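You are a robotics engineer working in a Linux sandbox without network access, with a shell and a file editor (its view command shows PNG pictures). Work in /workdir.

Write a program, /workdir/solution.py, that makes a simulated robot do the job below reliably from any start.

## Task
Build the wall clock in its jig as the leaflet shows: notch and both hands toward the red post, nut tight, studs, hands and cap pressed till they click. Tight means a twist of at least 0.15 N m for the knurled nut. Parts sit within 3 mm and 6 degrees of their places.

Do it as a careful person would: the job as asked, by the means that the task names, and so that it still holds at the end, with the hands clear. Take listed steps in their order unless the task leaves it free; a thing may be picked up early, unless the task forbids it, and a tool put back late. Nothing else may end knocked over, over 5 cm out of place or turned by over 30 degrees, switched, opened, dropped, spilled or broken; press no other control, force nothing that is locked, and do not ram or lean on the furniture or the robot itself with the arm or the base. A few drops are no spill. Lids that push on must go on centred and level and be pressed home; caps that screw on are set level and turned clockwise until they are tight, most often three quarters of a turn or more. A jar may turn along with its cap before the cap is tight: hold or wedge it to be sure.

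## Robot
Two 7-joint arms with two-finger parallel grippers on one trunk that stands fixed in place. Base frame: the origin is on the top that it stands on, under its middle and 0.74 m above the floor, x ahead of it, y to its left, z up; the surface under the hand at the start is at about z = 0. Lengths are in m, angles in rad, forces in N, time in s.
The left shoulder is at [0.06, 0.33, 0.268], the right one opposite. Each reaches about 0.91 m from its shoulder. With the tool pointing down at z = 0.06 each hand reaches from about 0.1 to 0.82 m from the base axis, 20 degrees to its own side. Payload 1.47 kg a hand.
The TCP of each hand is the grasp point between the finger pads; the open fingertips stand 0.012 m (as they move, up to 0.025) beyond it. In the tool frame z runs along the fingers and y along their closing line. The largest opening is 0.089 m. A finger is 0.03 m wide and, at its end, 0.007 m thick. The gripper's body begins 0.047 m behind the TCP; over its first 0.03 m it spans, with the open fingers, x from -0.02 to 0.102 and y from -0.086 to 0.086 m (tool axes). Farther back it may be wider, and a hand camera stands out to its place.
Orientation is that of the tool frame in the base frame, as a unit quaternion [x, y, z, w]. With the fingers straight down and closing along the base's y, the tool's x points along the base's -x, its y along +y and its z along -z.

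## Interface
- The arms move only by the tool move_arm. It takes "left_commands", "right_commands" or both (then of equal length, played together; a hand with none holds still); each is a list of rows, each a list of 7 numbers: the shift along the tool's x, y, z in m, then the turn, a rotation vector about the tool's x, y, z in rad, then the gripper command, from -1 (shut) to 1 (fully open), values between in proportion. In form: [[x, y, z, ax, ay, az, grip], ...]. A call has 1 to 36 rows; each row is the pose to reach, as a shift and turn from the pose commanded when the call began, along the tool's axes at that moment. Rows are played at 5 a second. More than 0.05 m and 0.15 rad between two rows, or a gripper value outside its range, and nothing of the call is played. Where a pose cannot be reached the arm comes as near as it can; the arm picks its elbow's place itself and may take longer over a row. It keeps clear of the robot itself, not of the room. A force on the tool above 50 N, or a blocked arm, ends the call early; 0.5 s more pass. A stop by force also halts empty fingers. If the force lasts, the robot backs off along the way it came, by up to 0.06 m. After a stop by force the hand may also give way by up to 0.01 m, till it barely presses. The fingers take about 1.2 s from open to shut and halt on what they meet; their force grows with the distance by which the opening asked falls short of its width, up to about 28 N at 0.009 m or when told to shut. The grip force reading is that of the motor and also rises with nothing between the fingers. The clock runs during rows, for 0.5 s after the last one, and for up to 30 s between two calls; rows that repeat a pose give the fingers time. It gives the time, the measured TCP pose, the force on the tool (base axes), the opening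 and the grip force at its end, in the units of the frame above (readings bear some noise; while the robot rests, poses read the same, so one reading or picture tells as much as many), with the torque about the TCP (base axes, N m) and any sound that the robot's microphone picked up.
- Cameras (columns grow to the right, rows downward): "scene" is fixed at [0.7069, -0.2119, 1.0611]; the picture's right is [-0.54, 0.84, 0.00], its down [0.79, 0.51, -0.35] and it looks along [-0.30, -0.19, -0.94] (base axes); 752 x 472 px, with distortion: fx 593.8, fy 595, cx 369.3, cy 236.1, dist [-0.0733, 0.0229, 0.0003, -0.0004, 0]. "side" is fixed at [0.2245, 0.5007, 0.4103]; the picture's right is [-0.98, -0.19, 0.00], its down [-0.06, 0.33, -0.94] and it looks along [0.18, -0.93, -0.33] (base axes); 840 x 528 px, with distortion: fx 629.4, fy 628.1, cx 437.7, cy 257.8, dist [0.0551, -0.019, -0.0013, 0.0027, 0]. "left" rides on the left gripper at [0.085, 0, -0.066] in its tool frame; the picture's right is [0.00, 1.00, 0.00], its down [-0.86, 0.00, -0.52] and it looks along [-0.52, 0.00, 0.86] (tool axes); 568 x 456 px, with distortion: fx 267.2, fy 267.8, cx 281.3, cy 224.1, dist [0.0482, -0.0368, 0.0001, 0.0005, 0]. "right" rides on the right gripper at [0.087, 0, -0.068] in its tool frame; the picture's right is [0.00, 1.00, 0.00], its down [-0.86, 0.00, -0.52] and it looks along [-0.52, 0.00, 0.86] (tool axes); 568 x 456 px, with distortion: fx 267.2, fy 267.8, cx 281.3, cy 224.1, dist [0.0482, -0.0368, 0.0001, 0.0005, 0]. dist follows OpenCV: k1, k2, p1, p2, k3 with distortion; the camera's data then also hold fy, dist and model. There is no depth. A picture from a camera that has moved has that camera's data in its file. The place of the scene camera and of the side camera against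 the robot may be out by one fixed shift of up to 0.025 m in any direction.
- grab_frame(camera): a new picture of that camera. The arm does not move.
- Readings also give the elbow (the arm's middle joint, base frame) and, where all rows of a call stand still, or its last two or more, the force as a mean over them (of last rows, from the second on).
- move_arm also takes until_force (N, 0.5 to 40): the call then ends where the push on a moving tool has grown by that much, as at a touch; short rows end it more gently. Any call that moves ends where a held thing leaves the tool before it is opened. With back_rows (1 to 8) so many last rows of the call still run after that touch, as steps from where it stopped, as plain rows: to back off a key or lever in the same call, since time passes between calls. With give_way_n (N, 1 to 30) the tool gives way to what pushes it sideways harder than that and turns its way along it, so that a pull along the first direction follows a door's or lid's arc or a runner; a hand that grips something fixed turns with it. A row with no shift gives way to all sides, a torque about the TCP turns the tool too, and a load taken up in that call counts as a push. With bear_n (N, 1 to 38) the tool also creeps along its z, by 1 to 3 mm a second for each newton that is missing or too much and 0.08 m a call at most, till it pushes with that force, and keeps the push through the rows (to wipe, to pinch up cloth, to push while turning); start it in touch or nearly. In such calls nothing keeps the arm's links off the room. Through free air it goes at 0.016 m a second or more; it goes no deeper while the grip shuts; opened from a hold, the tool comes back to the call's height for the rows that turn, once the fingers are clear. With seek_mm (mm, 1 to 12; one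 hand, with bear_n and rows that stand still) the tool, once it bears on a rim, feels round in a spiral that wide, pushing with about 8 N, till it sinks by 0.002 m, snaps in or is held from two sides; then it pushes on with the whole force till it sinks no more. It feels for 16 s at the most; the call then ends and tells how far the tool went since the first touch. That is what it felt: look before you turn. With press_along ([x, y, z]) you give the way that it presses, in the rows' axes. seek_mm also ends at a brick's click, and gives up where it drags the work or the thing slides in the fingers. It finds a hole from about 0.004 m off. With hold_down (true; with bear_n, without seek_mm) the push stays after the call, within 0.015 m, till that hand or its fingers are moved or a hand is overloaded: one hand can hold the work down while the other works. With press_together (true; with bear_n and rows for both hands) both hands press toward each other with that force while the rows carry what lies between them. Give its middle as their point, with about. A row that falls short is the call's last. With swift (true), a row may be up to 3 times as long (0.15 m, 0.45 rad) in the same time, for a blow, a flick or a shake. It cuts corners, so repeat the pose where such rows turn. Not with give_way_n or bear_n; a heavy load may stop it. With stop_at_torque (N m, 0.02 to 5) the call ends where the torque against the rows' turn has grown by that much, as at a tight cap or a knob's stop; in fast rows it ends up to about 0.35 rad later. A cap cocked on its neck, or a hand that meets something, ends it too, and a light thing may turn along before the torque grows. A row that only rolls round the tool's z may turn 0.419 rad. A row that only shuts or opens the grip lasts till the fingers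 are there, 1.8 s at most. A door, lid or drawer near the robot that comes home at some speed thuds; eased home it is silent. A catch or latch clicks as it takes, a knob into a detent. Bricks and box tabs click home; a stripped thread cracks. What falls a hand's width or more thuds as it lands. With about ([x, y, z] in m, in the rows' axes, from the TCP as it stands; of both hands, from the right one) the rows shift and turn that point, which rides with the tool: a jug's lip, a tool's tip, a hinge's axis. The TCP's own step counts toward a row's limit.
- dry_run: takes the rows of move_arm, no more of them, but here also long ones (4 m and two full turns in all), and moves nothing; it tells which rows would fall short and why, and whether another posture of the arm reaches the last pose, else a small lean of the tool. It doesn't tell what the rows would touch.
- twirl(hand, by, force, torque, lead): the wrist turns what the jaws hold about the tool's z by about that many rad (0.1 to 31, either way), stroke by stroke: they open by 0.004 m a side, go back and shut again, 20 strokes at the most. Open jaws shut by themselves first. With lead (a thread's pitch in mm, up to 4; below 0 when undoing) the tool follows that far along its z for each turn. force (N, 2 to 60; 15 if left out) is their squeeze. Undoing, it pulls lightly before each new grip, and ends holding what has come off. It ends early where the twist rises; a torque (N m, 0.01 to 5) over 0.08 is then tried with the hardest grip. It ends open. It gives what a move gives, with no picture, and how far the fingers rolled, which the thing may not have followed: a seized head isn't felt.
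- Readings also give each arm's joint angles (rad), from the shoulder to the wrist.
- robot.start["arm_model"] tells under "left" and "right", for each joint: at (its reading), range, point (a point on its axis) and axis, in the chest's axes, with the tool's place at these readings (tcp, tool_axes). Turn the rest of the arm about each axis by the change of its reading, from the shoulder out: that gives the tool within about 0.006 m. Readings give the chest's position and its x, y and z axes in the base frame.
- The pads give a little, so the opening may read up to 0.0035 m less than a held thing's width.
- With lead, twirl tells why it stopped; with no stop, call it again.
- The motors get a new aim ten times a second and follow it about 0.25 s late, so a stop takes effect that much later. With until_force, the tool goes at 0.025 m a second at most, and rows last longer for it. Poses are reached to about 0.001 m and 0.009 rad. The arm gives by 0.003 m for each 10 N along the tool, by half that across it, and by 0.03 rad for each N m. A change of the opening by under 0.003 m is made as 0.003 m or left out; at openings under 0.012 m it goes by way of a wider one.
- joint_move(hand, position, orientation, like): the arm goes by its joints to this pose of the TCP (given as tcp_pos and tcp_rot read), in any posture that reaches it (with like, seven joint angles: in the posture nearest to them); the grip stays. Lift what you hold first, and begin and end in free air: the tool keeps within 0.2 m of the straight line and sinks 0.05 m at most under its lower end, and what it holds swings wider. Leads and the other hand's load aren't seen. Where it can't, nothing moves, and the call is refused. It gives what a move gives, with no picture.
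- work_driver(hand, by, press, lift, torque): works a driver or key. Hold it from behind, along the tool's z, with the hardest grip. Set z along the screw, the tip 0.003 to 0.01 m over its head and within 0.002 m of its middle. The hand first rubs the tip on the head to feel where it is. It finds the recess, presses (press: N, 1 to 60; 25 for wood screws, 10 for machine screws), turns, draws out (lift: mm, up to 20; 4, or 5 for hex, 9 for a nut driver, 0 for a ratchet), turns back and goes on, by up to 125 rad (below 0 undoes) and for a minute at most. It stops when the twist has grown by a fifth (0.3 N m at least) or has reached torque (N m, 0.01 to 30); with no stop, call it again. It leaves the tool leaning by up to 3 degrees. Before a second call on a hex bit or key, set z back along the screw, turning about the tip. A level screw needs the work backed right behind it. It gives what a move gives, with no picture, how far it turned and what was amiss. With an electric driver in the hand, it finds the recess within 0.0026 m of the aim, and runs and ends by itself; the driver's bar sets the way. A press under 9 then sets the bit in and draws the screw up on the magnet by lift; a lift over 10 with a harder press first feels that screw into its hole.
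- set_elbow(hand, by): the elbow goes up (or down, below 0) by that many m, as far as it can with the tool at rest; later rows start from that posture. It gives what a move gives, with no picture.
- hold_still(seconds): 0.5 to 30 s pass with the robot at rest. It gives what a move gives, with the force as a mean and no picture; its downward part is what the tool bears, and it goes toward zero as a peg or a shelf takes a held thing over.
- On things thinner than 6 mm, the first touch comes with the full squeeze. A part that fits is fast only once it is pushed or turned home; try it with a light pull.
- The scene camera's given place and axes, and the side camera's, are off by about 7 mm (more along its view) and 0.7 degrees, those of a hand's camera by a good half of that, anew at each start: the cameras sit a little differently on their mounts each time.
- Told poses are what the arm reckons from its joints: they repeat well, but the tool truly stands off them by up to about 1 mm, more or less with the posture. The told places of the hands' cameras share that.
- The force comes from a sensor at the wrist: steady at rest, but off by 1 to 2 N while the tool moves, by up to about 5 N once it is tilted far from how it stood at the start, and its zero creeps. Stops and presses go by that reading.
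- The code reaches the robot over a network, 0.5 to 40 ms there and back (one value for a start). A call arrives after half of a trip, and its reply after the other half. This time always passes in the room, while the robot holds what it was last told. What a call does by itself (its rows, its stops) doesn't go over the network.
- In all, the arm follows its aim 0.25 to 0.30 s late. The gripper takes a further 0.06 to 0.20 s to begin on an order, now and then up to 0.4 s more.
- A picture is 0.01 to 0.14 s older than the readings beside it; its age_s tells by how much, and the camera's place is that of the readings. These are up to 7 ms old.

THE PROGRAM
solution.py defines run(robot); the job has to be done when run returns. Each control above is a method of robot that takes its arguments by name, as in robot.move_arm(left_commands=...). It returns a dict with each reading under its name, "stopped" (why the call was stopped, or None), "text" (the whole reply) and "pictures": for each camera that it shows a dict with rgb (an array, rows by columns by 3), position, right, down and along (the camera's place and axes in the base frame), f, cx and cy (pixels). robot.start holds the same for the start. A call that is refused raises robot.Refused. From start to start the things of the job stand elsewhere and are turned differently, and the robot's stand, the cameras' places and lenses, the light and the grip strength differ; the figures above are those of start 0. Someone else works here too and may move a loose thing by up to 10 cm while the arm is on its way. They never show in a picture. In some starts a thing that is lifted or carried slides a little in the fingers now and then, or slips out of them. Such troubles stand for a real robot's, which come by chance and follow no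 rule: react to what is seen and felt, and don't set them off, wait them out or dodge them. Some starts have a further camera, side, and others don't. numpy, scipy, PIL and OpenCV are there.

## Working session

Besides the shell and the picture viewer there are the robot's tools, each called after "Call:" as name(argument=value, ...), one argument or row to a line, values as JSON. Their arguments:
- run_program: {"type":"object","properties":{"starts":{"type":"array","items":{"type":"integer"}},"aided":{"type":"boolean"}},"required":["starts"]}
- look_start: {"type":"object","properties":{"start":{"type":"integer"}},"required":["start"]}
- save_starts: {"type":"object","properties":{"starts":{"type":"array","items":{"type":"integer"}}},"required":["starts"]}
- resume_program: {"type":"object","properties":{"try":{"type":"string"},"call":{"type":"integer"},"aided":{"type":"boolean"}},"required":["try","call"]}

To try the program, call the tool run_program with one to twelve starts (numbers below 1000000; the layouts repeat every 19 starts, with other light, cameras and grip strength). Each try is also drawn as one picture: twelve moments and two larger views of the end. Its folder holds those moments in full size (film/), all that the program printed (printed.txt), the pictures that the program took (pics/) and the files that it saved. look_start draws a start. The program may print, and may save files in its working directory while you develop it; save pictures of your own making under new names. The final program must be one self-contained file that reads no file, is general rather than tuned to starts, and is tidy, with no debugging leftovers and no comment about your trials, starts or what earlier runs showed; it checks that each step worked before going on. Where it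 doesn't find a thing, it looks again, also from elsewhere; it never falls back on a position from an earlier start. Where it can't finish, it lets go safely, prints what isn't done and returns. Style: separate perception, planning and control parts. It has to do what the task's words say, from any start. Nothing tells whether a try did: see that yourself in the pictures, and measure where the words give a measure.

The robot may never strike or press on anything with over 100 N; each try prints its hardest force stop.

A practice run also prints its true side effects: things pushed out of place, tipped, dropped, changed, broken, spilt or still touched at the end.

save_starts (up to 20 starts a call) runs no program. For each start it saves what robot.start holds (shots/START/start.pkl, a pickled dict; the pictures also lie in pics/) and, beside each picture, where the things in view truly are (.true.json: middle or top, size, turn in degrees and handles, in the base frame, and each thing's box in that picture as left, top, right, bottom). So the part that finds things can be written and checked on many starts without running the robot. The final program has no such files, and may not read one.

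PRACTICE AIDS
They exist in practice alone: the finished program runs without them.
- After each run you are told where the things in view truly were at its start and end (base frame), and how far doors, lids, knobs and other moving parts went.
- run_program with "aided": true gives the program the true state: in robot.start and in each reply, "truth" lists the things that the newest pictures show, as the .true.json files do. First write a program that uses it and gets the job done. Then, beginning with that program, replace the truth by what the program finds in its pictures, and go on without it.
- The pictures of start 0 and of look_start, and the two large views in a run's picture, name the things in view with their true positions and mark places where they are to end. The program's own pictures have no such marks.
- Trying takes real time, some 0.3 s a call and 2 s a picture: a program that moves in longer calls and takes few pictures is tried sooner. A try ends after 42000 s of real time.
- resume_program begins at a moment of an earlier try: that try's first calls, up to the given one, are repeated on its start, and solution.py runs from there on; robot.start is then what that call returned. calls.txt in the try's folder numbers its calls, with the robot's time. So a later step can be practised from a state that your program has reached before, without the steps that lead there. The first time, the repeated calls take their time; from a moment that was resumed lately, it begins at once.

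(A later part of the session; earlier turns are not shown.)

```bash
cd /workdir && cat src/50_job.py
```

```text
# ======================================================================================================================
# The job
# ======================================================================================================================

def find_jig(arms, pictures):
    """A first guess at the jig's pose. Where it doesn't show, the hands go up, turn and look again."""
    for attempt in range(5):
        found = []
        for camera, picture in pictures.items():
            view = View(picture, tool=arms[camera].pose if camera in arms else None)
            score, pose = search([view], JIG_MARKS, (-0.1, -0.85), (0.9, 0.85), np.arange(36) * np.pi / 18)[0]
            found.append((score + 0.2 * (camera in arms and score > 0.6), pose))
        score, pose = max(found, key=lambda result: result[0])
        log('jig', score, pose[:2, 3], np.degrees(yaw_of(pose)))  #DBG
        if score > 0.6:
            return pose
        for arm in arms.values():
            outward = np.sign(arm.kinematics.shoulder[1])
            arm.move(turned(shifted(arm.aim, 0.03 * Z), arm.aim[:3, 3], 0.6 * outward * Z), until_force=8)
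            arm.wait()
        pictures = {camera: arms["left"].picture(camera) for camera in pictures}
    raise Trouble("the jig was not found")


def park(idle, working, bench):
    """Takes the idle arm out of the way and enters it on the bench's map."""
    shoulder = idle.kinematics.shoulder
    centres, radii = working.kinematics.balls(working.posture, gripper_balls(FULL_OPENING)[-12:])
    bench.other_arm = [Ball(centre, radius + 0.02) for centre, radius in zip(centres[0], radii)]
    poses = [hand_down(shoulder * (1, 1, 0) + 0.25 * heading(yaw) + 0.42 * Z, yaw + np.pi + turn)
             for yaw in np.radians(np.arange(-120, 121, 20)) for turn in (-0.8, 0.8)]
    gaps = np.array([np.linalg.norm(pose[:3, 3] - place(bench.jig, (0, -0.25, 0.4))) for pose in poses])
    Rig(idle, bench).go([[pose] for pose in poses], 0.03, 10 * np.maximum(0.72 - gaps, 0))
    centres, radii = idle.kinematics.balls(idle.posture, np.array([(0, 0, z, 0.11) for z in (-0.05, -0.15, -0.25)]))
    bench.other_arm = [Ball(*ball) for ball in zip(centres[0], radii)] + [Column(shoulder, 0.1, 0, 0.37)]
    working.reply = idle.reply


class Job:
    """The steps of the leaflet. Each raises Trouble if it has not worked, and may then be tried again."""

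    HOVER = SHAFT_TIP + 0.022  # height of a part's underside while it is lined up with the shaft
    TIGHT = 0.22  # N m

    def __init__(self, robot):
        self.robot = robot
        self.arm = self.bench = self.rig = self.scout = None
        self.open_holes = list(range(4))
        self.unclicked = []

    def steps(self):
        return [("finding the jig and the parts", self.get_bearings),
                ("making room", self.make_room),
                ("the hanger", lambda: self.lay_on(HANGER)),
                ("the rubber washer", lambda: self.lay_on(RUBBER)),
                ("the clock face", self.mount_face),
                ("the brass washer", lambda: self.lay_on(BRASS)),
                ("putting the nut on", self.start_nut),
                ("tightening the nut", self.tighten_nut),
                *[(f"hour stud {number}", self.mount_stud) for number in range(1, 5)],
                ("the hour hand", lambda: self.mount_hand(HOUR)),
                ("the minute hand", lambda: self.mount_hand(MINUTE)),
                ("the cap", self.mount_cap)]

    # Preparing

    def get_bearings(self):
        """Finds the jig, picks the arm that works, calibrates its camera and finds the other things."""
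        if self.arm is None:
            arms = {side: Arm(self.robot, side) for side in ("left", "right")}
            self.bench = bench = Bench(find_jig(arms, self.robot.start["pictures"]))
            self.arm, idle = sorted(arms.values(), key=lambda arm: np.linalg.norm(arm.kinematics.shoulder - bench.jig[:3, 3]))
            self.rig = Rig(self.arm, bench)
            self.scout = Scout(self.rig)
            _watch_over(self)  #DBG
            park(idle, self.arm, bench)
            self.arm.set_opening(0.03)
        self.scout.take_stock(self.scout.calibrate())

    def make_room(self):
        """Moves the loose parts away that the hand would run into, or that the mounted face would cover."""
        bench = self.bench
        pinch = self.choose_pinch()
        passes = [(tool, Pinch.OPENING) for tool in pinch.chain(bench.face, bench.face_seat)]
        passes += [(grasp.tool, grasp.width + grasp.gap) for part, pose in bench.waiting.items() for grasp in part_grasps(part, pose)]
        bench.reserve(passes)
        tries = {}
        for _ in range(16):
            items = [item for item in bench.loose if bench.in_the_way(item) and tries.get(item, 0) < 2]
            if not items:
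                return
            item = min(items, key=lambda item: tries.get(item, 0))
            tries[item] = tries.get(item, 0) + 1
            try:
                if self.still_there(item) and bench.in_the_way(item):
                    self.lay_aside(item)
            except Trouble as trouble:
                log('TROUBLE making room', trouble)  #DBG
                self.recover()

    def choose_pinch(self):
        """The best way to take the face to the jig. If there is none, the face is first turned on its stand."""
        rig, bench = self.rig, self.bench

        def rate(chains):
            return rig.rate(chains, 0.002, Pinch.OPENING, bench.room() + bench.things(bench.face) + bench.other_arm)[0]

        pinches = [Pinch(angle, side) for angle in np.radians(np.arange(20, 341, 5)) for side in (1, -1)]
        pinches = [pinches[index] for index in np.flatnonzero(np.isfinite(rate([pinch.ending(bench.face_seat) for pinch in pinches])))]
        for _ in range(4):
            self.scout.measure_face()
            chains = [pinch.chain(bench.face, bench.face_seat) for pinch in pinches]
            costs = rate(chains)
            if np.isfinite(costs).any():
                costs += [2.0 * bench.crowding(chain, Pinch.OPENING) for chain in chains]
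                log('pinch', np.degrees(pinches[np.argmin(costs)].angle), pinches[np.argmin(costs)].side, np.sort(costs)[:5])  #DBG
                return pinches[np.argmin(costs)]
            turns = np.radians([20, -20, 30, -30, 40, -40, 55, -55, 75, -75, 110, -110, 150, -150])
            counts = [np.isfinite(rate([pinch.chain(bench.face @ flat_pose(0, 0, turn), bench.face_seat) for pinch in pinches])).sum() for turn in turns]
            log('turn', counts)  #DBG
            if not max(counts):
                break
            self.turn_face(np.clip(turns[np.argmax(counts - np.abs(turns))], -1, 1))
        raise Trouble("the arm cannot take the face by its rim")

    def turn_face(self, angle):
        """Turns the face on its stand, with a finger in its notch."""
        arm, face = self.arm, self.bench.face
        arm.set_opening(0.05)
        ways = list(itertools.product((1, -1), (0, np.pi)))
        chains = [[notch_hook(face, share * angle, height, *way) for share, height in ((0, 0.02), (0.5, 0.007), (1, 0.007))] for way in ways]
        way = ways[self.rig.reach(chains, "the notch of the face", margin=0.002)]
        arm.move(notch_hook(face, 0, 0.004, *way), until_force=5)
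        if arm.move(notch_hook(face, 0, -0.007, *way), stride=0.002, until_force=3):
            arm.play([notch_hook(face, share * angle, -0.007, *way) for share in np.linspace(0, 1, 18)[1:]])
        arm.shift(0.035 * Z)

    # Loose parts

    def still_there(self, item):
        """Measures a loose part; if it has gone, finds it again and tells that it had."""
        if self.scout.inspect(item):
            return True
        self.scout.lose(item)
        self.scout.look_for(item.body, item.centre)
        return False

    def take_item(self, item, grasps, margin):
        """Takes a loose part in the best of the grasps and tells whether the arm could reach any."""
        rig, bench = self.rig, self.bench
        approached = rig.approach(grasps, item, margin) if grasps else None
        if approached is None:
            return False
        grasp, views = approached
        pose, mismatch = relocate_item(views, item, rig.screens() + bench.neighbours(item)) or (item.pose, 0.0)
        log('relocate', mm((pose - item.pose)[:3, 3]), np.degrees(turn_of(pose @ inverse(item.pose))), mismatch)  #DBG
        _tell(rig, item.body, pose)  #DBG
        if mismatch > 1.5 * MISMATCH_LIMIT:
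            raise Trouble(f"the {item.body.name} has moved")
        rig.take(grasp.following(item.pose, pose), item.body, pose, surface=True)
        bench.loose.remove(item)
        return True

    def lay_aside(self, item):
        """Puts a loose part down at an open spot, in the way in which it has to be taken to be mounted."""
        rig, bench = self.rig, self.bench
        solids = bench.obstacles(item) + self.arm.planner.own_base
        if not any(self.take_item(item, shifting_grasps(item, bench.level_under(item), gap, solids), 0.0) for gap in (0.008, 0.004, 0.002)):
            raise Trouble(f"the fingers cannot get at a {item.body.name}")
        self.put_away()

    def put_away(self):
        rig, bench, body = self.rig, self.bench, self.rig.load.thing
        rig.rise(0.06)
        spots = bench.free_spots(rig.load_pose[:3, 3], self.arm.kinematics.shoulder)[:40:4]
        options = [(flat_pose(*spot[:2], yaw) @ tool, rank + 0.1 * order) for order, spot in enumerate(spots) for yaw in ALL_ROUND[::2]
                   for rank, tool in enumerate(setting_down(body, rig.load.held))]
        pose = rig.set_down([tool for tool, _ in options], bias=np.array([bias for _, bias in options]))
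        bench.loose.append(Item(body, pose))

    def fetch(self, body):
        """Gets a loose part into the hand, in a grasp in which it can be mounted."""
        bench = self.bench
        for _ in range(5):
            if not any(item.body is body for item in bench.loose):
                self.scout.look_for(body)
            item = max((item for item in bench.loose if item.body is body), key=lambda item: -item.attempts + bench.elbow_room(item))
            item.attempts += 1
            if not self.still_there(item):
                continue
            if self.take_item(item, mounting_grasps(item, bench.level_under(item)), 0.002):
                self.rig.rise(0.06)
                return
            self.lay_aside(item)
        raise Trouble(f"no {body.name} could be taken")

    # Parts that go on the shaft

    def take_from_board(self, part):
        rig, bench = self.rig, self.bench
        guess = bench.waiting[part]
        grasps = part_grasps(part, guess)
        seat = shifted(bench.shaft, self.HOVER * Z)
        later = rig.rate([[seat @ inverse(guess) @ grasp.tool] for grasp in grasps])[0] if part.blade else 0.0
        approached = rig.approach(grasps, part, -0.001, later)
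        if approached is None:
            raise Trouble(f"the arm found no way to the {part.name}")
        grasp, views = approached
        pose, support = fit_outline(views, part_outline(part), guess, (), (0.003, 0.003, 0.001, 1e-6, 1e-6, 0.04 if part.blade else 1e-6), 7)
        log('part', part.name, mm(place(inverse(guess), pose[:3, 3])), np.degrees(yaw_of(inverse(guess) @ pose)), support)  #DBG
        _tell(rig, part, pose)  #DBG
        if support < 0.5:
            rig.rise(0.1)
            self.scout.enter_board(self.scout.survey())
            raise Trouble(f"the {part.name} is not in its place on the board")
        rig.take(grasp.following(guess, pose), part, pose, squeeze=0.0185 if part is RUBBER else 0.0)
        del bench.waiting[part]
        self.scout.sight_load()
        if bench.dial is None:
            self.scout.align_scene_camera()
        rig.rise(0.07)

    def thread(self, part, stack):
        """Lowers the part in the hand over the shaft, on which the parts stand as high as `stack` so far."""
        rig, bench = self.rig, self.bench
        turns = [0.0] if part.blade else ALL_ROUND
        chains = [[bench.shaft @ flat_pose(0, 0, turn, z) @ inverse(rig.load.held) for z in (self.HOVER, SHAFT_TIP + 0.008)] for turn in turns]
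        turn = turns[rig.reach(chains, "the shaft", margin=0.002)]
        self.scout.measure_shaft(stack)
        self.scout.sight_load()
        search = HoleSearch(shaft_barriers(part.hole, part.seat), (0.0005, 0.0005, 0.0))
        rig.insert(bench.shaft @ flat_pose(0, 0, turn, part.seat), search, SHAFT_TIP + 0.003, seek=part is not HANGER)

    def check_on_shaft(self, part):
        """Lifts the hand off a part that it has let go, and makes sure by sight that the part lies on its seat."""
        self.rig.rise(SHAFT_TIP + 0.015)
        seat = shifted(self.bench.shaft, part.seat * Z)
        view = self.rig.view('seated')
        pose, support = fit_outline([view], part_outline(part), seat, jig_solids(self.bench.shaft)[3:4], (0.001, 0.001, 0.002, 1e-6, 1e-6, 0.06 if part.blade else 1e-6), 4)
        log('seated', part.name, mm(place(inverse(seat), pose[:3, 3])), np.degrees(yaw_of(inverse(seat) @ pose)), support)  #DBG
        _tell(self.rig, part, seat)  #DBG

    def lay_on(self, part):
        self.take_from_board(part)
        self.thread(part, part.seat + 0.003)
        self.rig.release(0.006)
        self.check_on_shaft(part)

    def mount_face(self):
        rig, arm, bench = self.rig, self.arm, self.bench
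        pinch = self.choose_pinch()
        face, seat = bench.face, bench.face_seat
        arm.set_opening(Pinch.OPENING)
        chain = pinch.chain(face, seat)
        rig.reach([chain], "the rim of the face", margin=0.002, solids=bench.obstacles(face))
        arm.move(pinch.scoop(face, 0), stride=0.003, until_force=4)
        if np.linalg.norm((arm.pose - pinch.scoop(face, 0))[:3, 3]) > 0.005:
            arm.move(chain[0])
            raise Trouble("the fingers ran into the rim of the face")
        arm.play([pinch.scoop(face, share) for share in np.linspace(0, 1, 13)[1:]])
        arm.set_opening(0)
        arm.wait(0.5)
        if not 0.002 < arm.opening < 0.008:
            arm.set_opening(Pinch.OPENING)
            arm.play([pinch.scoop(face, share) for share in np.linspace(1, 0, 13)[1:]])
            arm.move(chain[0])
            raise Trouble("the fingers missed the rim of the face")
        rig.load = Load(FACE, inverse(pinch.tool(np.eye(4))) @ make_pose(-FACE_THICKNESS * Z), arm.opening, arm.pose)
        arm.move(chain[3], stride=0.012, swing=0.04)
        rig.check_load()
        arm.move(chain[5], stride=0.02, swing=0.06, about=rig.load.held[:3, 3])
        rig.check_load()
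        self.scout.sight_held_face()
        barriers = shaft_barriers(FACE.hole, FACE.seat) + [(RED_POST_TOP + 0.001, RED_POST[0], NOTCH_HALF_WIDTH - RED_POST_RADIUS)]
        rig.insert(seat, HoleSearch(barriers, (0.0008, 0.0008, 0.006)), SHAFT_TIP + 0.004, force=1.5, tries=16)
        rig.release()
        arm.move(arm.aim @ make_pose(-0.026 * Z), stride=0.005)
        arm.shift(0.07 * Z)
        bench.face, bench.reserved, bench.dial = None, [], shifted(seat, FACE_THICKNESS * Z)
        self.check_face()

    def check_face(self):
        bench = self.bench
        dial, support = self.scout.measure_dial(self.rig.look_twice(bench.jig[:3, 3] + 0.11 * Z, 0.18, (1.3, 1.1), name='dial'))
        _tell(self.rig, 'face', dial)  #DBG
        error = inverse(shifted(bench.face_seat, FACE_THICKNESS * Z)) @ dial
        if support < 0.5 or np.linalg.norm(error[:3, 3]) > 0.0035 or np.linalg.norm(turn_of(error)) > 0.05:
            raise Trouble("the face does not lie on its seat")
        bench.dial = flat_pose(*dial[:2, 3], yaw_of(dial), bench.dial[2, 3])

    def start_nut(self):
        self.fetch(NUT_BODY)
        self.thread(NUT, NUT.seat)
        self.rig.load = None

    def tighten_nut(self):
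        """Runs the nut down until the twist rises, and tries it once more with the wrist."""
        arm, bench = self.arm, self.bench
        for _ in range(8):
            room = lowest_corner(arm.pose) - bench.dial[2, 3] - 0.004
            arm.call("twirl", None, hand=arm.side, by=31, lead=1.0 if room > 0.002 else 0.0, torque=self.TIGHT)
            if arm.reply["stopped"] and "twist" in arm.reply["stopped"]:
                arm.set_opening(0)
                arm.wait(0.5)
                gripped, before = abs(arm.opening - NUT_BODY.width) < 0.004, arm.pose
                stopped = arm.play(arm.line(arm.aim @ make_pose(turn=0.25 * Z), swing=0.015), stop_at_torque=0.19)["stopped"]
                log('nut check', gripped, stopped, np.degrees(turn_of(inverse(before) @ arm.pose)), arm.reading('wrist_torque'))  #DBG
                arm.set_opening(NUT_BODY.width + 0.01)
                if gripped and stopped:
                    bench.fittings.append(Column(bench.shaft[:2, 3], NUT.radius, NUT.seat, NUT.seat + NUT.height))
                    self.check_on_shaft(NUT)
                    self.check_face()
                    return
        raise Trouble("the nut did not get tight")

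    def mount_hand(self, part):
        self.take_from_board(part)
        self.thread(part, part.seat - 0.001)
        self.rig.release()
        self.check_on_shaft(part)
        self.bench.fittings += part_solids(part, shifted(self.bench.shaft, part.seat * Z))
        self.click(part.name, self.bench.shaft[:3, 3] + (part.seat + part.height + 0.001) * Z, 0.0065)
        self.check_on_shaft(part)

    def mount_cap(self):
        self.fetch(CAP_BODY)
        self.thread(CAP, CAP.seat)
        self.rig.release()
        self.check_on_shaft(CAP)
        self.rig.rise(CAP.seat + CAP.height + 0.015)
        self.click(CAP.name, self.bench.shaft[:3, 3] + (CAP.seat + CAP.height + 0.001) * Z, 0.0)
        self.check_on_shaft(CAP)

    def click(self, name, top, opening):
        """Presses a part until it clicks, unless it has clicked on its way in."""
        snaps = self.rig.snaps_at_take
        yaws = yaw_of(self.arm.aim) + ALL_ROUND
        if not any(self.arm.snaps > snaps or self.rig.press_home(top, opening, yaws) for _ in range(3)):
            self.unclicked.append(name)
            log('UNCLICKED', name)  #DBG

    # Studs. They lie on their sides, so a level hand sets them in; it reaches only some holes, and a hand
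    # from above takes them on from there.

    def hole(self, index, turn=0.0):
        """The pose of a stud in a hole; its x points outward, and then turned by `turn`."""
        return self.bench.dial @ make_pose(STUD_HOLES[index]) @ flat_pose(0, 0, index * np.pi / 2 + turn)

    def mount_stud(self):
        rig, bench = self.rig, self.bench
        self.fetch(STUD_BODY)
        held = rig.load.held
        rig.load.held = held @ flat_pose(0, 0, np.pi * (held[2, 0] > 0))
        self.scout.sight_load()
        ways = list(itertools.product(self.open_holes, np.radians(np.arange(-72, 73, 12))))
        chains = [[self.hole(*way) @ make_pose((back, 0, height)) @ inverse(rig.load.held)
                   for back, height in ((0.03, 0.022), (0, 0.02), (0, 0.004))] for way in ways]
        index, turn = ways[rig.reach(chains, "a hole for a stud", margin=0.001)]
        measured, (dial, support) = bench.dial, self.scout.measure_dial([rig.view('aim')])
        _tell(rig, STUD_BODY, rig.load_pose)  #DBG
        shift = place(dial, STUD_HOLES[index]) - place(measured, STUD_HOLES[index]) if support > 0.5 else np.zeros(3)
        self.arm.move(shifted(self.hole(index, turn), 0.017 * Z) @ inverse(rig.load.held))
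        self.set_stud(shifted(self.hole(index, turn), shift), 0.0006)
        others = [other for other in self.open_holes if other != index]
        if others:
            index = self.move_stud(index, others[0])
        self.open_holes.remove(index)
        top = self.hole(index)[:3, 3] + (STUD_BODY.height + 0.001) * Z
        bench.fittings.append(Column(top, STUD_BODY.width / 2, bench.dial[2, 3], top[2]))
        self.click(f"the stud at {3 * (4 - index)} o'clock", top, 0.0)
        rig.view('pressed'); _tell(rig, STUD_BODY, self.hole(index))  #DBG

    def set_stud(self, seat, spread):
        search = HoleSearch([(seat[2, 3] + STUD_PIN, 0.0, 0.0008)], (spread, spread, 0.0))
        self.rig.insert(seat, search, seat[2, 3] + STUD_PIN + 0.003)
        self.rig.release()
        self.arm.shift(0.03 * Z)

    def move_stud(self, source, target):
        """Takes a stud from above out of one hole and sets it into another."""
        rig, arm = self.rig, self.arm
        pose, way = shifted(self.hole(source), 0.001 * Z), (self.hole(target) - self.hole(source))[:3, 3]
        grasps = [Grasp(fingers_at(pose[:3, 3] + 0.002 * Z, yaw), STUD_BODY.width, 0.012) for yaw in ALL_ROUND + yaw_of(pose)]
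        arm.set_opening(grasps[0].width + grasps[0].gap)
        self.bench.fittings.append(Column(pose[:2, 3], 0.008, 0, pose[2, 3] + STUD_BODY.height))
        chains = [[grasp.back(0.04), shifted(grasp.back(0.045), way), shifted(grasp.back(0.001), way)] for grasp in grasps]
        try:
            grasp = grasps[rig.reach(chains, "a stud in the face", margin=0.001)]
        finally:
            self.bench.fittings.pop()
        rig.view('station'); _tell(rig, STUD_BODY, pose)  #DBG
        rig.take(grasp, STUD_BODY, pose)
        rig.rise(SHAFT_TIP + 0.016)
        arm.shift(way)
        self.scout.sight_load()
        self.set_stud(shifted(pose, way - 0.001 * Z), 0.0004)
        return target

    # The whole

    def recover(self):
        """After a step has failed: puts down what the hand holds, and lifts the hand clear."""
        rig = self.rig
        if rig is None:
            return
        rig.rise(SHAFT_TIP + 0.025)
        if rig.load is not None and isinstance(rig.load.thing, Body):
            self.put_away()
        elif rig.load is not None:
            part, origin = rig.load.thing, rig.load.origin
            self.bench.waiting[part] = rig.set_down([origin])
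        rig.rise(SHAFT_TIP + 0.025)

    def build(self):
        """Does the steps in turn, and tells what is not done."""
        steps = self.steps()
        for number, (name, step) in enumerate(steps):
            if number < _LOG.get('from', 0): continue  #DBG
            _save(self, number, name)  #DBG
            for attempt in range(4):
                try:
                    step()
                    break
                except Trouble as trouble:
                    log('TROUBLE', name, trouble)  #DBG
                    if _LOG.get('strict'): raise  #DBG
                    self.recover()
                    if attempt == 3:
                        return [f"{name}: {trouble}"] + [later for later, _ in steps[number + 1:]]
        self.rig.rise(0.2)
        return [f"{name}: no click was heard" for name in self.unclicked]


def run(robot):
    for shortfall in Job(robot).build():
        print("Not done:", shortfall)
```

```bash
cd /workdir && cat src/32_bench.py src/34_grasps.py
```

```text
def viewpoint(target, distance, azimuth, elevation):
    """The tool pose from which the hand camera sees a target, well clear of the fingers in the picture."""
    tool = hand_down(np.zeros(3), azimuth, np.pi / 2 - elevation - CAMERA_SLANT + 0.21)
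    eye = target + distance * (heading(azimuth) * np.cos(elevation) + Z * np.sin(elevation))
    return shifted(tool, eye - place(tool, CAMERA_PLACE))


def gripper_solids(tools, opening):
    """The spheres of the gripper, at these poses, that come near the bench top."""
    balls = gripper_balls(opening)
    return [Ball(centre, radius) for tool in tools for centre, radius in zip(place(tool, balls[:, :3]), balls[:, 3])
            if centre[2] - radius < 0.04]


def leaflet_solid(leaflet, spare=0.0):
    length = LEAFLET_TOP * np.hypot(1, LEAFLET_SLOPE)
    return Box.spanning(leaflet @ make_pose(turn=np.arctan(LEAFLET_SLOPE) * Y),
                        (-0.003, -LEAFLET_HALF_WIDTH - 0.005 - spare, 0), (0.2, LEAFLET_HALF_WIDTH + 0.005 + spare, length + 0.01))


class Bench:
    """What is known of the things on the bench. The work area is laid out in the jig's frame."""

    AREA_LOW, AREA_HIGH = (-0.31, -0.58), (0.31, 0.4)

    def __init__(self, jig):
        self.jig = self.shaft = jig
        self.board = self.leaflet = self.stand = None
        self.face = None  # while it lies on its stand
        self.dial = None  # the face once it is in the jig
        self.fittings = []  # solids of what has been mounted above the face
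        self.waiting = {}  # poses of the parts that came on the board
        self.loose = []
        self.reserved = []  # space that loose parts have to stay out of
        self.other_arm = []

    @property
    def face_seat(self):
        """The pose of the face's underside with its hole on the shaft and its notch round the red post."""
        toward = place(self.jig, (*RED_POST, 0)) - self.shaft[:3, 3]
        return flat_pose(*self.shaft[:2, 3], np.arctan2(toward[1], toward[0]), FACE.seat)

    def room(self):
        """The bench top, the robot's trunk, and the space round the work area, which is taken to be occupied."""
        return [Box.spanning(np.eye(4), (-2, -2, -1), (2, 2, 0)),
                Column(np.zeros(2), 0.025, 0, 1), Column(np.zeros(2), 0.052, 0, 0.085),
                Box.spanning(np.eye(4), (-0.13, -0.032, 0.08), (0.072, 0.032, 0.112)),
                Box.spanning(self.jig, (0.46, -2, 0), (1, 2, 2)),
                Box.spanning(self.jig, (-0.1, 0.42, 0), (1, 2, 0.06)), Box.spanning(self.jig, (-0.12, 0.58, 0), (1, 2, 0.3))]

    def things(self, but=None):
        """The things of the job, apart from the loose parts."""
        solids = jig_solids(self.jig) + self.fittings
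        solids += [solid for part, pose in self.waiting.items() if part is not but for solid in part_solids(part, pose)]
        if self.board is not None:
            solids += board_solids(self.board)
        if self.leaflet is not None:
            solids.append(leaflet_solid(self.leaflet))
        if self.stand is not None:
            solids.append(Column(self.stand, STAND_RADIUS, 0, STAND_TOP))
        for face in (self.face, self.dial):
            if face is not None and face is not but:
                solids.append(Column(face[:2, 3], FACE_RADIUS, face[2, 3] - FACE_THICKNESS, face[2, 3]))
        return solids

    def obstacles(self, but=None):
        solids = self.room() + self.things(but) + self.other_arm + [item.ball for item in self.loose if item is not but]
        if self.leaflet is None:
            solids.append(leaflet_solid(self.jig @ flat_pose(0.12, 0), 0.15))
        if self.board is None or self.stand is None:
            solids.append(Box.spanning(self.jig, (*self.AREA_LOW, 0), (*self.AREA_HIGH, 0.05)))
        return solids

    def level(self, points):
        """The height of the surface on which a loose part would lie at these points."""
        points = np.asarray(points, float)
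        level = np.zeros(points.shape[:-1])
        for solid in jig_solids(self.jig)[:1] + (board_solids(self.board)[:1] if self.board is not None else []):
            inside = solid.distance(points * (1, 1, 0) + solid.pose[2, 3] * Z) < 0
            level = np.where(inside, 2 * solid.half[2], level)
        return level

    def level_under(self, item):
        """The height of the surface that a loose part rests on, which may be a higher one than that under its middle."""
        levels = self.level(item.centre + np.array([(0, 0, 0), *ring(0.004, 0)]))
        return float(levels[np.argmin(np.abs(levels - item.body.underside(item.pose)))])

    def neighbours(self, item):
        return [other.ball for other in self.loose if other is not item]

    def elbow_room(self, item):
        return float(distance_to(self.neighbours(item) + self.things(), item.centre))

    def crowding(self, tools, opening):
        """How many loose parts the gripper would run into at these poses."""
        solids = gripper_solids(tools, opening)
        return sum(distance_to(solids, item.centre) < item.body.reach + 0.003 for item in self.loose)

    def reserve(self, passes):
        self.reserved = [ball for tool, opening in passes for ball in gripper_solids([tool], opening)]

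    def surface(self, cell, low=AREA_LOW, high=AREA_HIGH):
        """A grid of points on the surfaces of a part of the work area."""
        steps = [np.arange(start, end, cell) for start, end in zip(low, high)]
        grid = place(self.jig, np.stack(np.meshgrid(*steps, [0.0], indexing="ij"), -1)[:, :, 0])
        grid[..., 2] = self.level(grid)
        return grid

    def in_the_way(self, item):
        """Whether a loose part lies where the face would hinder its pick, or where the hand has to pass."""
        room = 0.17 if item.body is STUD_BODY else 0.135
        return (np.linalg.norm((item.centre - self.jig[:3, 3])[:2]) < room
                or distance_to(self.reserved, item.centre) < item.body.reach + 0.006)

    def free_spots(self, near, shoulder):
        """Open spots on the bench top, within easy reach, at which to put a loose part down; the nearest first."""
        spots = self.surface(0.02, (-0.24, -0.52), (0.3, 0.36)).reshape(-1, 3)
        solids = self.obstacles()[1:] + [Column(shoulder, 0.068, 0, 1)]
        reach = np.linalg.norm((spots - shoulder)[:, :2], axis=1)
        spots = spots[(distance_to(solids + self.reserved, spots + 0.008 * Z) > 0.042) & (distance_to(solids, spots + 0.17 * Z) > 0.11)
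                      & (np.linalg.norm(spots - self.jig[:3, 3], axis=1) > 0.19) & (reach > 0.27) & (reach < 0.72)]
        return spots[np.argsort(np.linalg.norm(spots - near, axis=1))]


# ----------------------------------------------------------------------------------------------------------------------
# Grasps
# ----------------------------------------------------------------------------------------------------------------------

TIP = fingertip(0.015)
ALL_ROUND = np.arange(12) * np.pi / 6
STUD_OFFSET = -0.0115  # a stud is held at the pads' edge, so that its pin stands clear of the fingers


@dataclass
class Grasp:
    tool: np.ndarray
    width: float  # of the part between the pads
    gap: float = 0.011  # by how much more the jaws are open before they shut
    cost: float = 0.0

    def back(self, distance):
        return self.tool @ make_pose(-distance * Z)

    def chain(self):
        """Above the part, and at the part with enough lift for the clearance from its support not to count."""
        return [self.back(0.025), shifted(self.tool, 0.0025 * Z)]

    def following(self, old, new):
        """The grasp after its part has turned out to lie at the new pose rather than the old one."""
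        tool = turned(self.tool, old[:3, 3], turn_of(new @ inverse(old)) * Z)
        return replace(self, tool=shifted(tool, (new - old)[:3, 3] * (1, 1, 0)))


def fingers_at(point, yaw, lean=0.0, offset=0.0):
    """The tool pose that has a point between the fingertips, `offset` from their middle toward the camera."""
    return hand_down(point, yaw, lean) @ make_pose((-offset, 0, -TIP))


def lowest_corner(tool):
    return place(tool, [(-FINGER_HALF_WIDTH, 0, TIP), (FINGER_HALF_WIDTH, 0, TIP)])[:, 2].min()


def squared(held):
    """The pose of a part in the tool frame once the pads have centred it and turned its flanks to themselves."""
    axis, side = held[:3, 2], Y * np.sign(held[1, 1] + 1e-9)
    if abs(axis[1]) > 0.7:
        return held
    axis = unit(axis * (1, 0, 1))
    return make_pose(held[:3, 3] * (1, 0, 1), np.array([np.cross(side, axis), side, axis]).T)


def part_grasps(part, pose):
    """The grasps of a part that lies on the ridges of the board."""
    point = place(pose, (part.pinch[0], 0, part.pinch[1]))
    return [Grasp(fingers_at(point, yaw_of(pose) + turn), 2 * part.radius, 0.012) for turn in (0, np.pi)]


def mounting_grasps(item, level):
    """The grasps in which a loose part can be mounted; there are none if it lies the wrong way."""
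    foot = item.centre * (1, 1, 0) + (level + 0.001) * Z
    if item.body is STUD_BODY:
        tools = [fingers_at(foot, np.arctan2(item.axis[1], item.axis[0]), 0, STUD_OFFSET)] if abs(item.axis[2]) < 0.15 else []
    else:
        tools = [fingers_at(foot + 0.001 * Z, yaw) for yaw in ALL_ROUND] if item.axis[2] > 0.98 else []
    return [Grasp(tool, item.body.width) for tool in tools]


def bites(item):
    """The ways for the jaws to shut on a loose part: yaws, turns away from them, line of touch, width and cost."""
    body, along = item.body, np.arctan2(item.axis[1], item.axis[0])
    flank = place(item.pose, np.linspace(0, body.height, 21)[:, None] * Z)
    if abs(item.axis[2]) > 0.97:
        yield [0.0], np.arange(48) * np.pi / 24, flank, body.width, np.zeros(48)
    else:
        turns = np.array([0, -0.2, 0.2, -0.4, 0.4] if body is STUD_BODY else [0.0])
        yield [along, along + np.pi], turns, flank, body.width, 2 * np.abs(turns)
    if body is STUD_BODY and abs(item.axis[2]) < 0.15:
        ends = place(item.pose, (body.height - STUD_PIN) / 2 * Z) + np.linspace(-0.002, 0.002, 9)[:, None] * Z
        yield [along - np.pi / 2, along + np.pi / 2], np.zeros(1), ends, body.height + STUD_PIN, np.full(1, 0.8)


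def shifting_grasps(item, level, gap, solids, count=60):
    """The best grasps of any kind, the jaws open by `gap` more than the part is wide, that keep the gripper clear."""
    solids = [solid for solid in solids if solid.distance(item.centre) < 0.3]
    best_offset = STUD_OFFSET if item.body is STUD_BODY and abs(item.axis[2]) > 0.97 else 0.0
    grasps = []
    for yaws, turns, touch, width, turn_costs in bites(item):
        middle, balls = touch.mean(0), gripper_balls(width + gap)
        spins = np.array([turned(np.eye(4), middle, turn * Z) for turn in turns])
        for yaw, lean, offset, lift in itertools.product(yaws, np.arange(-3, 4) * 0.3,
                                                         (0, -0.006, 0.006, -0.0105, 0.0105, -0.013, 0.013), (0.001, 0.003, 0.005)):
            tool = fingers_at(middle, yaw, lean, offset)
            tool = tool @ make_pose(Z * (lowest_corner(tool) - level - lift) / np.cos(lean))
            x, _, z = place(inverse(tool), touch).T
            hold = np.linalg.norm(touch[-1] - touch[0]) * np.mean((np.abs(x) < FINGER_HALF_WIDTH - 0.002) & (z < TIP - 0.002))
            if hold > 0.0035:
                tools = spins @ tool
                centres = np.einsum("nab,mb->nma", tools[:, :3, :3], balls[:, :3]) + tools[:, None, :3, 3] + 0.0025 * Z
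                clearances = (distance_to(solids, centres) - balls[:, 3]).min(1)
                costs = (0.8 * abs(lean) + 25 * abs(offset - best_offset) + 150 * max(0.007 - hold, 0) + turn_costs
                         + 400 * np.maximum(0.003 - clearances, 0))
                grasps += [Grasp(tools[index], width, gap, costs[index]) for index in np.flatnonzero(clearances > 0.0002)]
    chosen = {}
    for grasp in sorted(grasps, key=lambda grasp: grasp.cost):
        chosen.setdefault(tuple(np.round(2.5 * grasp.tool[:3, ::2]).flat), grasp)
    return list(chosen.values())[:count]


def setting_down(body, held):
    """Tool poses, best first, that set a part down at the origin so that it comes to rest the right way."""
    options = []
    for lean in np.arange(-23, 19) * 0.05:
        tool = hand_down(np.zeros(3), 0.0, lean)
        tool = shifted(tool, -place(tool @ held, body.middle))
        underside, upness = body.underside(tool @ held), np.arccos(abs((tool @ held)[2, 2]))
        floor = min(underside, lowest_corner(tool))
        tilt = max(np.pi / 2 - upness - 0.45 * (abs(held[2, 2]) > 0.8), 0) if body is STUD_BODY else upness
        options.append((6 * tilt + 150 * (underside - floor) + 0.1 * abs(lean), shifted(tool, -floor * Z)))
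    return [tool for _, tool in sorted(options, key=lambda option: option[0])[:2]]


@dataclass
class Pinch:
    """A way to take the face by its rim: at an angle from the notch, with the tool's y up (1) or down (-1)."""
    angle: float
    side: int

    OPENING, DEPTH, PITCH, TILT, CARRY = 0.018, 0.016, np.radians(22), np.radians(8), 0.122

    def tool(self, face, pitch=0.0, depth=DEPTH):
        out, up = heading(self.angle), self.side * Z
        rim = out * FACE_RADIUS - FACE_THICKNESS / 2 * Z
        flat = make_pose(rim + out * (TIP - depth), np.array([np.cross(out, up), up, -out]).T)
        return face @ turned(flat, rim, pitch * np.cross(out, Z))

    def scoop(self, face, share):
        """The stand is too low for a level hand, so the hand comes in pitched and tips the face up to meet it."""
        out = heading(self.angle)
        tipped = face @ turned(np.eye(4), -out * STAND_RADIUS - FACE_THICKNESS * Z, share * self.TILT * np.cross(out, Z))
        return self.tool(tipped, (1 - share) * self.PITCH)

    def chain(self, face, seat):
        """From before the face on its stand to behind the face on its seat."""
        lifted, over = (shifted(pose, (self.CARRY - pose[2, 3]) * Z) for pose in (face, seat))
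        halfway = flat_pose(*(lifted + over)[:2, 3] / 2, yaw_of(lifted + over), self.CARRY)
        return [self.tool(face, self.PITCH, -0.015), self.scoop(face, 0), self.scoop(face, 1),
                self.tool(lifted), self.tool(halfway), *self.ending(seat)]

    def ending(self, seat):
        """Over the seat, on it, and drawn back from it."""
        face = shifted(seat, FACE_THICKNESS * Z)
        return [self.tool(shifted(face, (self.CARRY - face[2, 3]) * Z)), self.tool(face), self.tool(face, depth=-0.008)]


def notch_hook(face, turn, height, side, flip):
    """The tool pose that has one finger of the jaws, open by 0.05, in the notch of a face turned on its stand."""
    return face @ flat_pose(0, 0, turn) @ hand_down((0.1095, side * 0.0285, fingertip(0.05) + height), flip)


class HoleSearch:
    """Works out how a held part is off from the places and heights at which it was stopped on its way down.

    Each barrier is given by the height of its top, its x in the part's frame and the play that the part has on it."""

    def __init__(self, barriers, spreads):
        self.barriers = sorted(barriers, reverse=True)
        random = np.random.default_rng(0)
        self.errors = random.normal(size=(4000, 3)) * spreads * random.choice([1, 2, 4], (4000, 1))
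        self.weights = np.exp(-0.3 * np.linalg.norm(self.errors / np.maximum(spreads, 1e-9), axis=1))

    def is_through(self, height):
        return height < self.barriers[-1][0] - 0.0025

    def explains(self, height):
        return any(abs(top - height) < 0.0018 for top, _, _ in self.barriers)

    def chances(self, offsets):
        """For each barrier, error and offset (x, y, yaw), the chance of passing."""
        x, y, yaw = np.moveaxis(self.errors + np.asarray(offsets)[..., None, :], -1, 0)
        return np.array([0.5 + 0.47 * np.tanh((play + 0.0002 - np.hypot(x, y + arm * yaw)) / 0.0003) for _, arm, play in self.barriers])

    def stopped(self, offset, height):
        """Takes a stop into account and tells the offset to try next."""
        index = int(np.argmin([abs(top - height) for top, _, _ in self.barriers]))
        chances = self.chances(offset)
        self.weights = self.weights * chances[:index].prod(0) * (1 - chances[index])
        self.weights /= self.weights.sum()
        trials = -self.errors[np.random.default_rng(0).choice(len(self.errors), 150, p=self.weights)]
        return trials[np.argmax(self.chances(trials).prod(0) @ self.weights)]


def shaft_barriers(hole, seat):
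    """The steps of the shaft that a part with this hole has to pass."""
    return [(top, 0.0, max(hole - radius, 0.0003)) for radius, top in SHAFT_STEPS if top > seat + 0.002]
```

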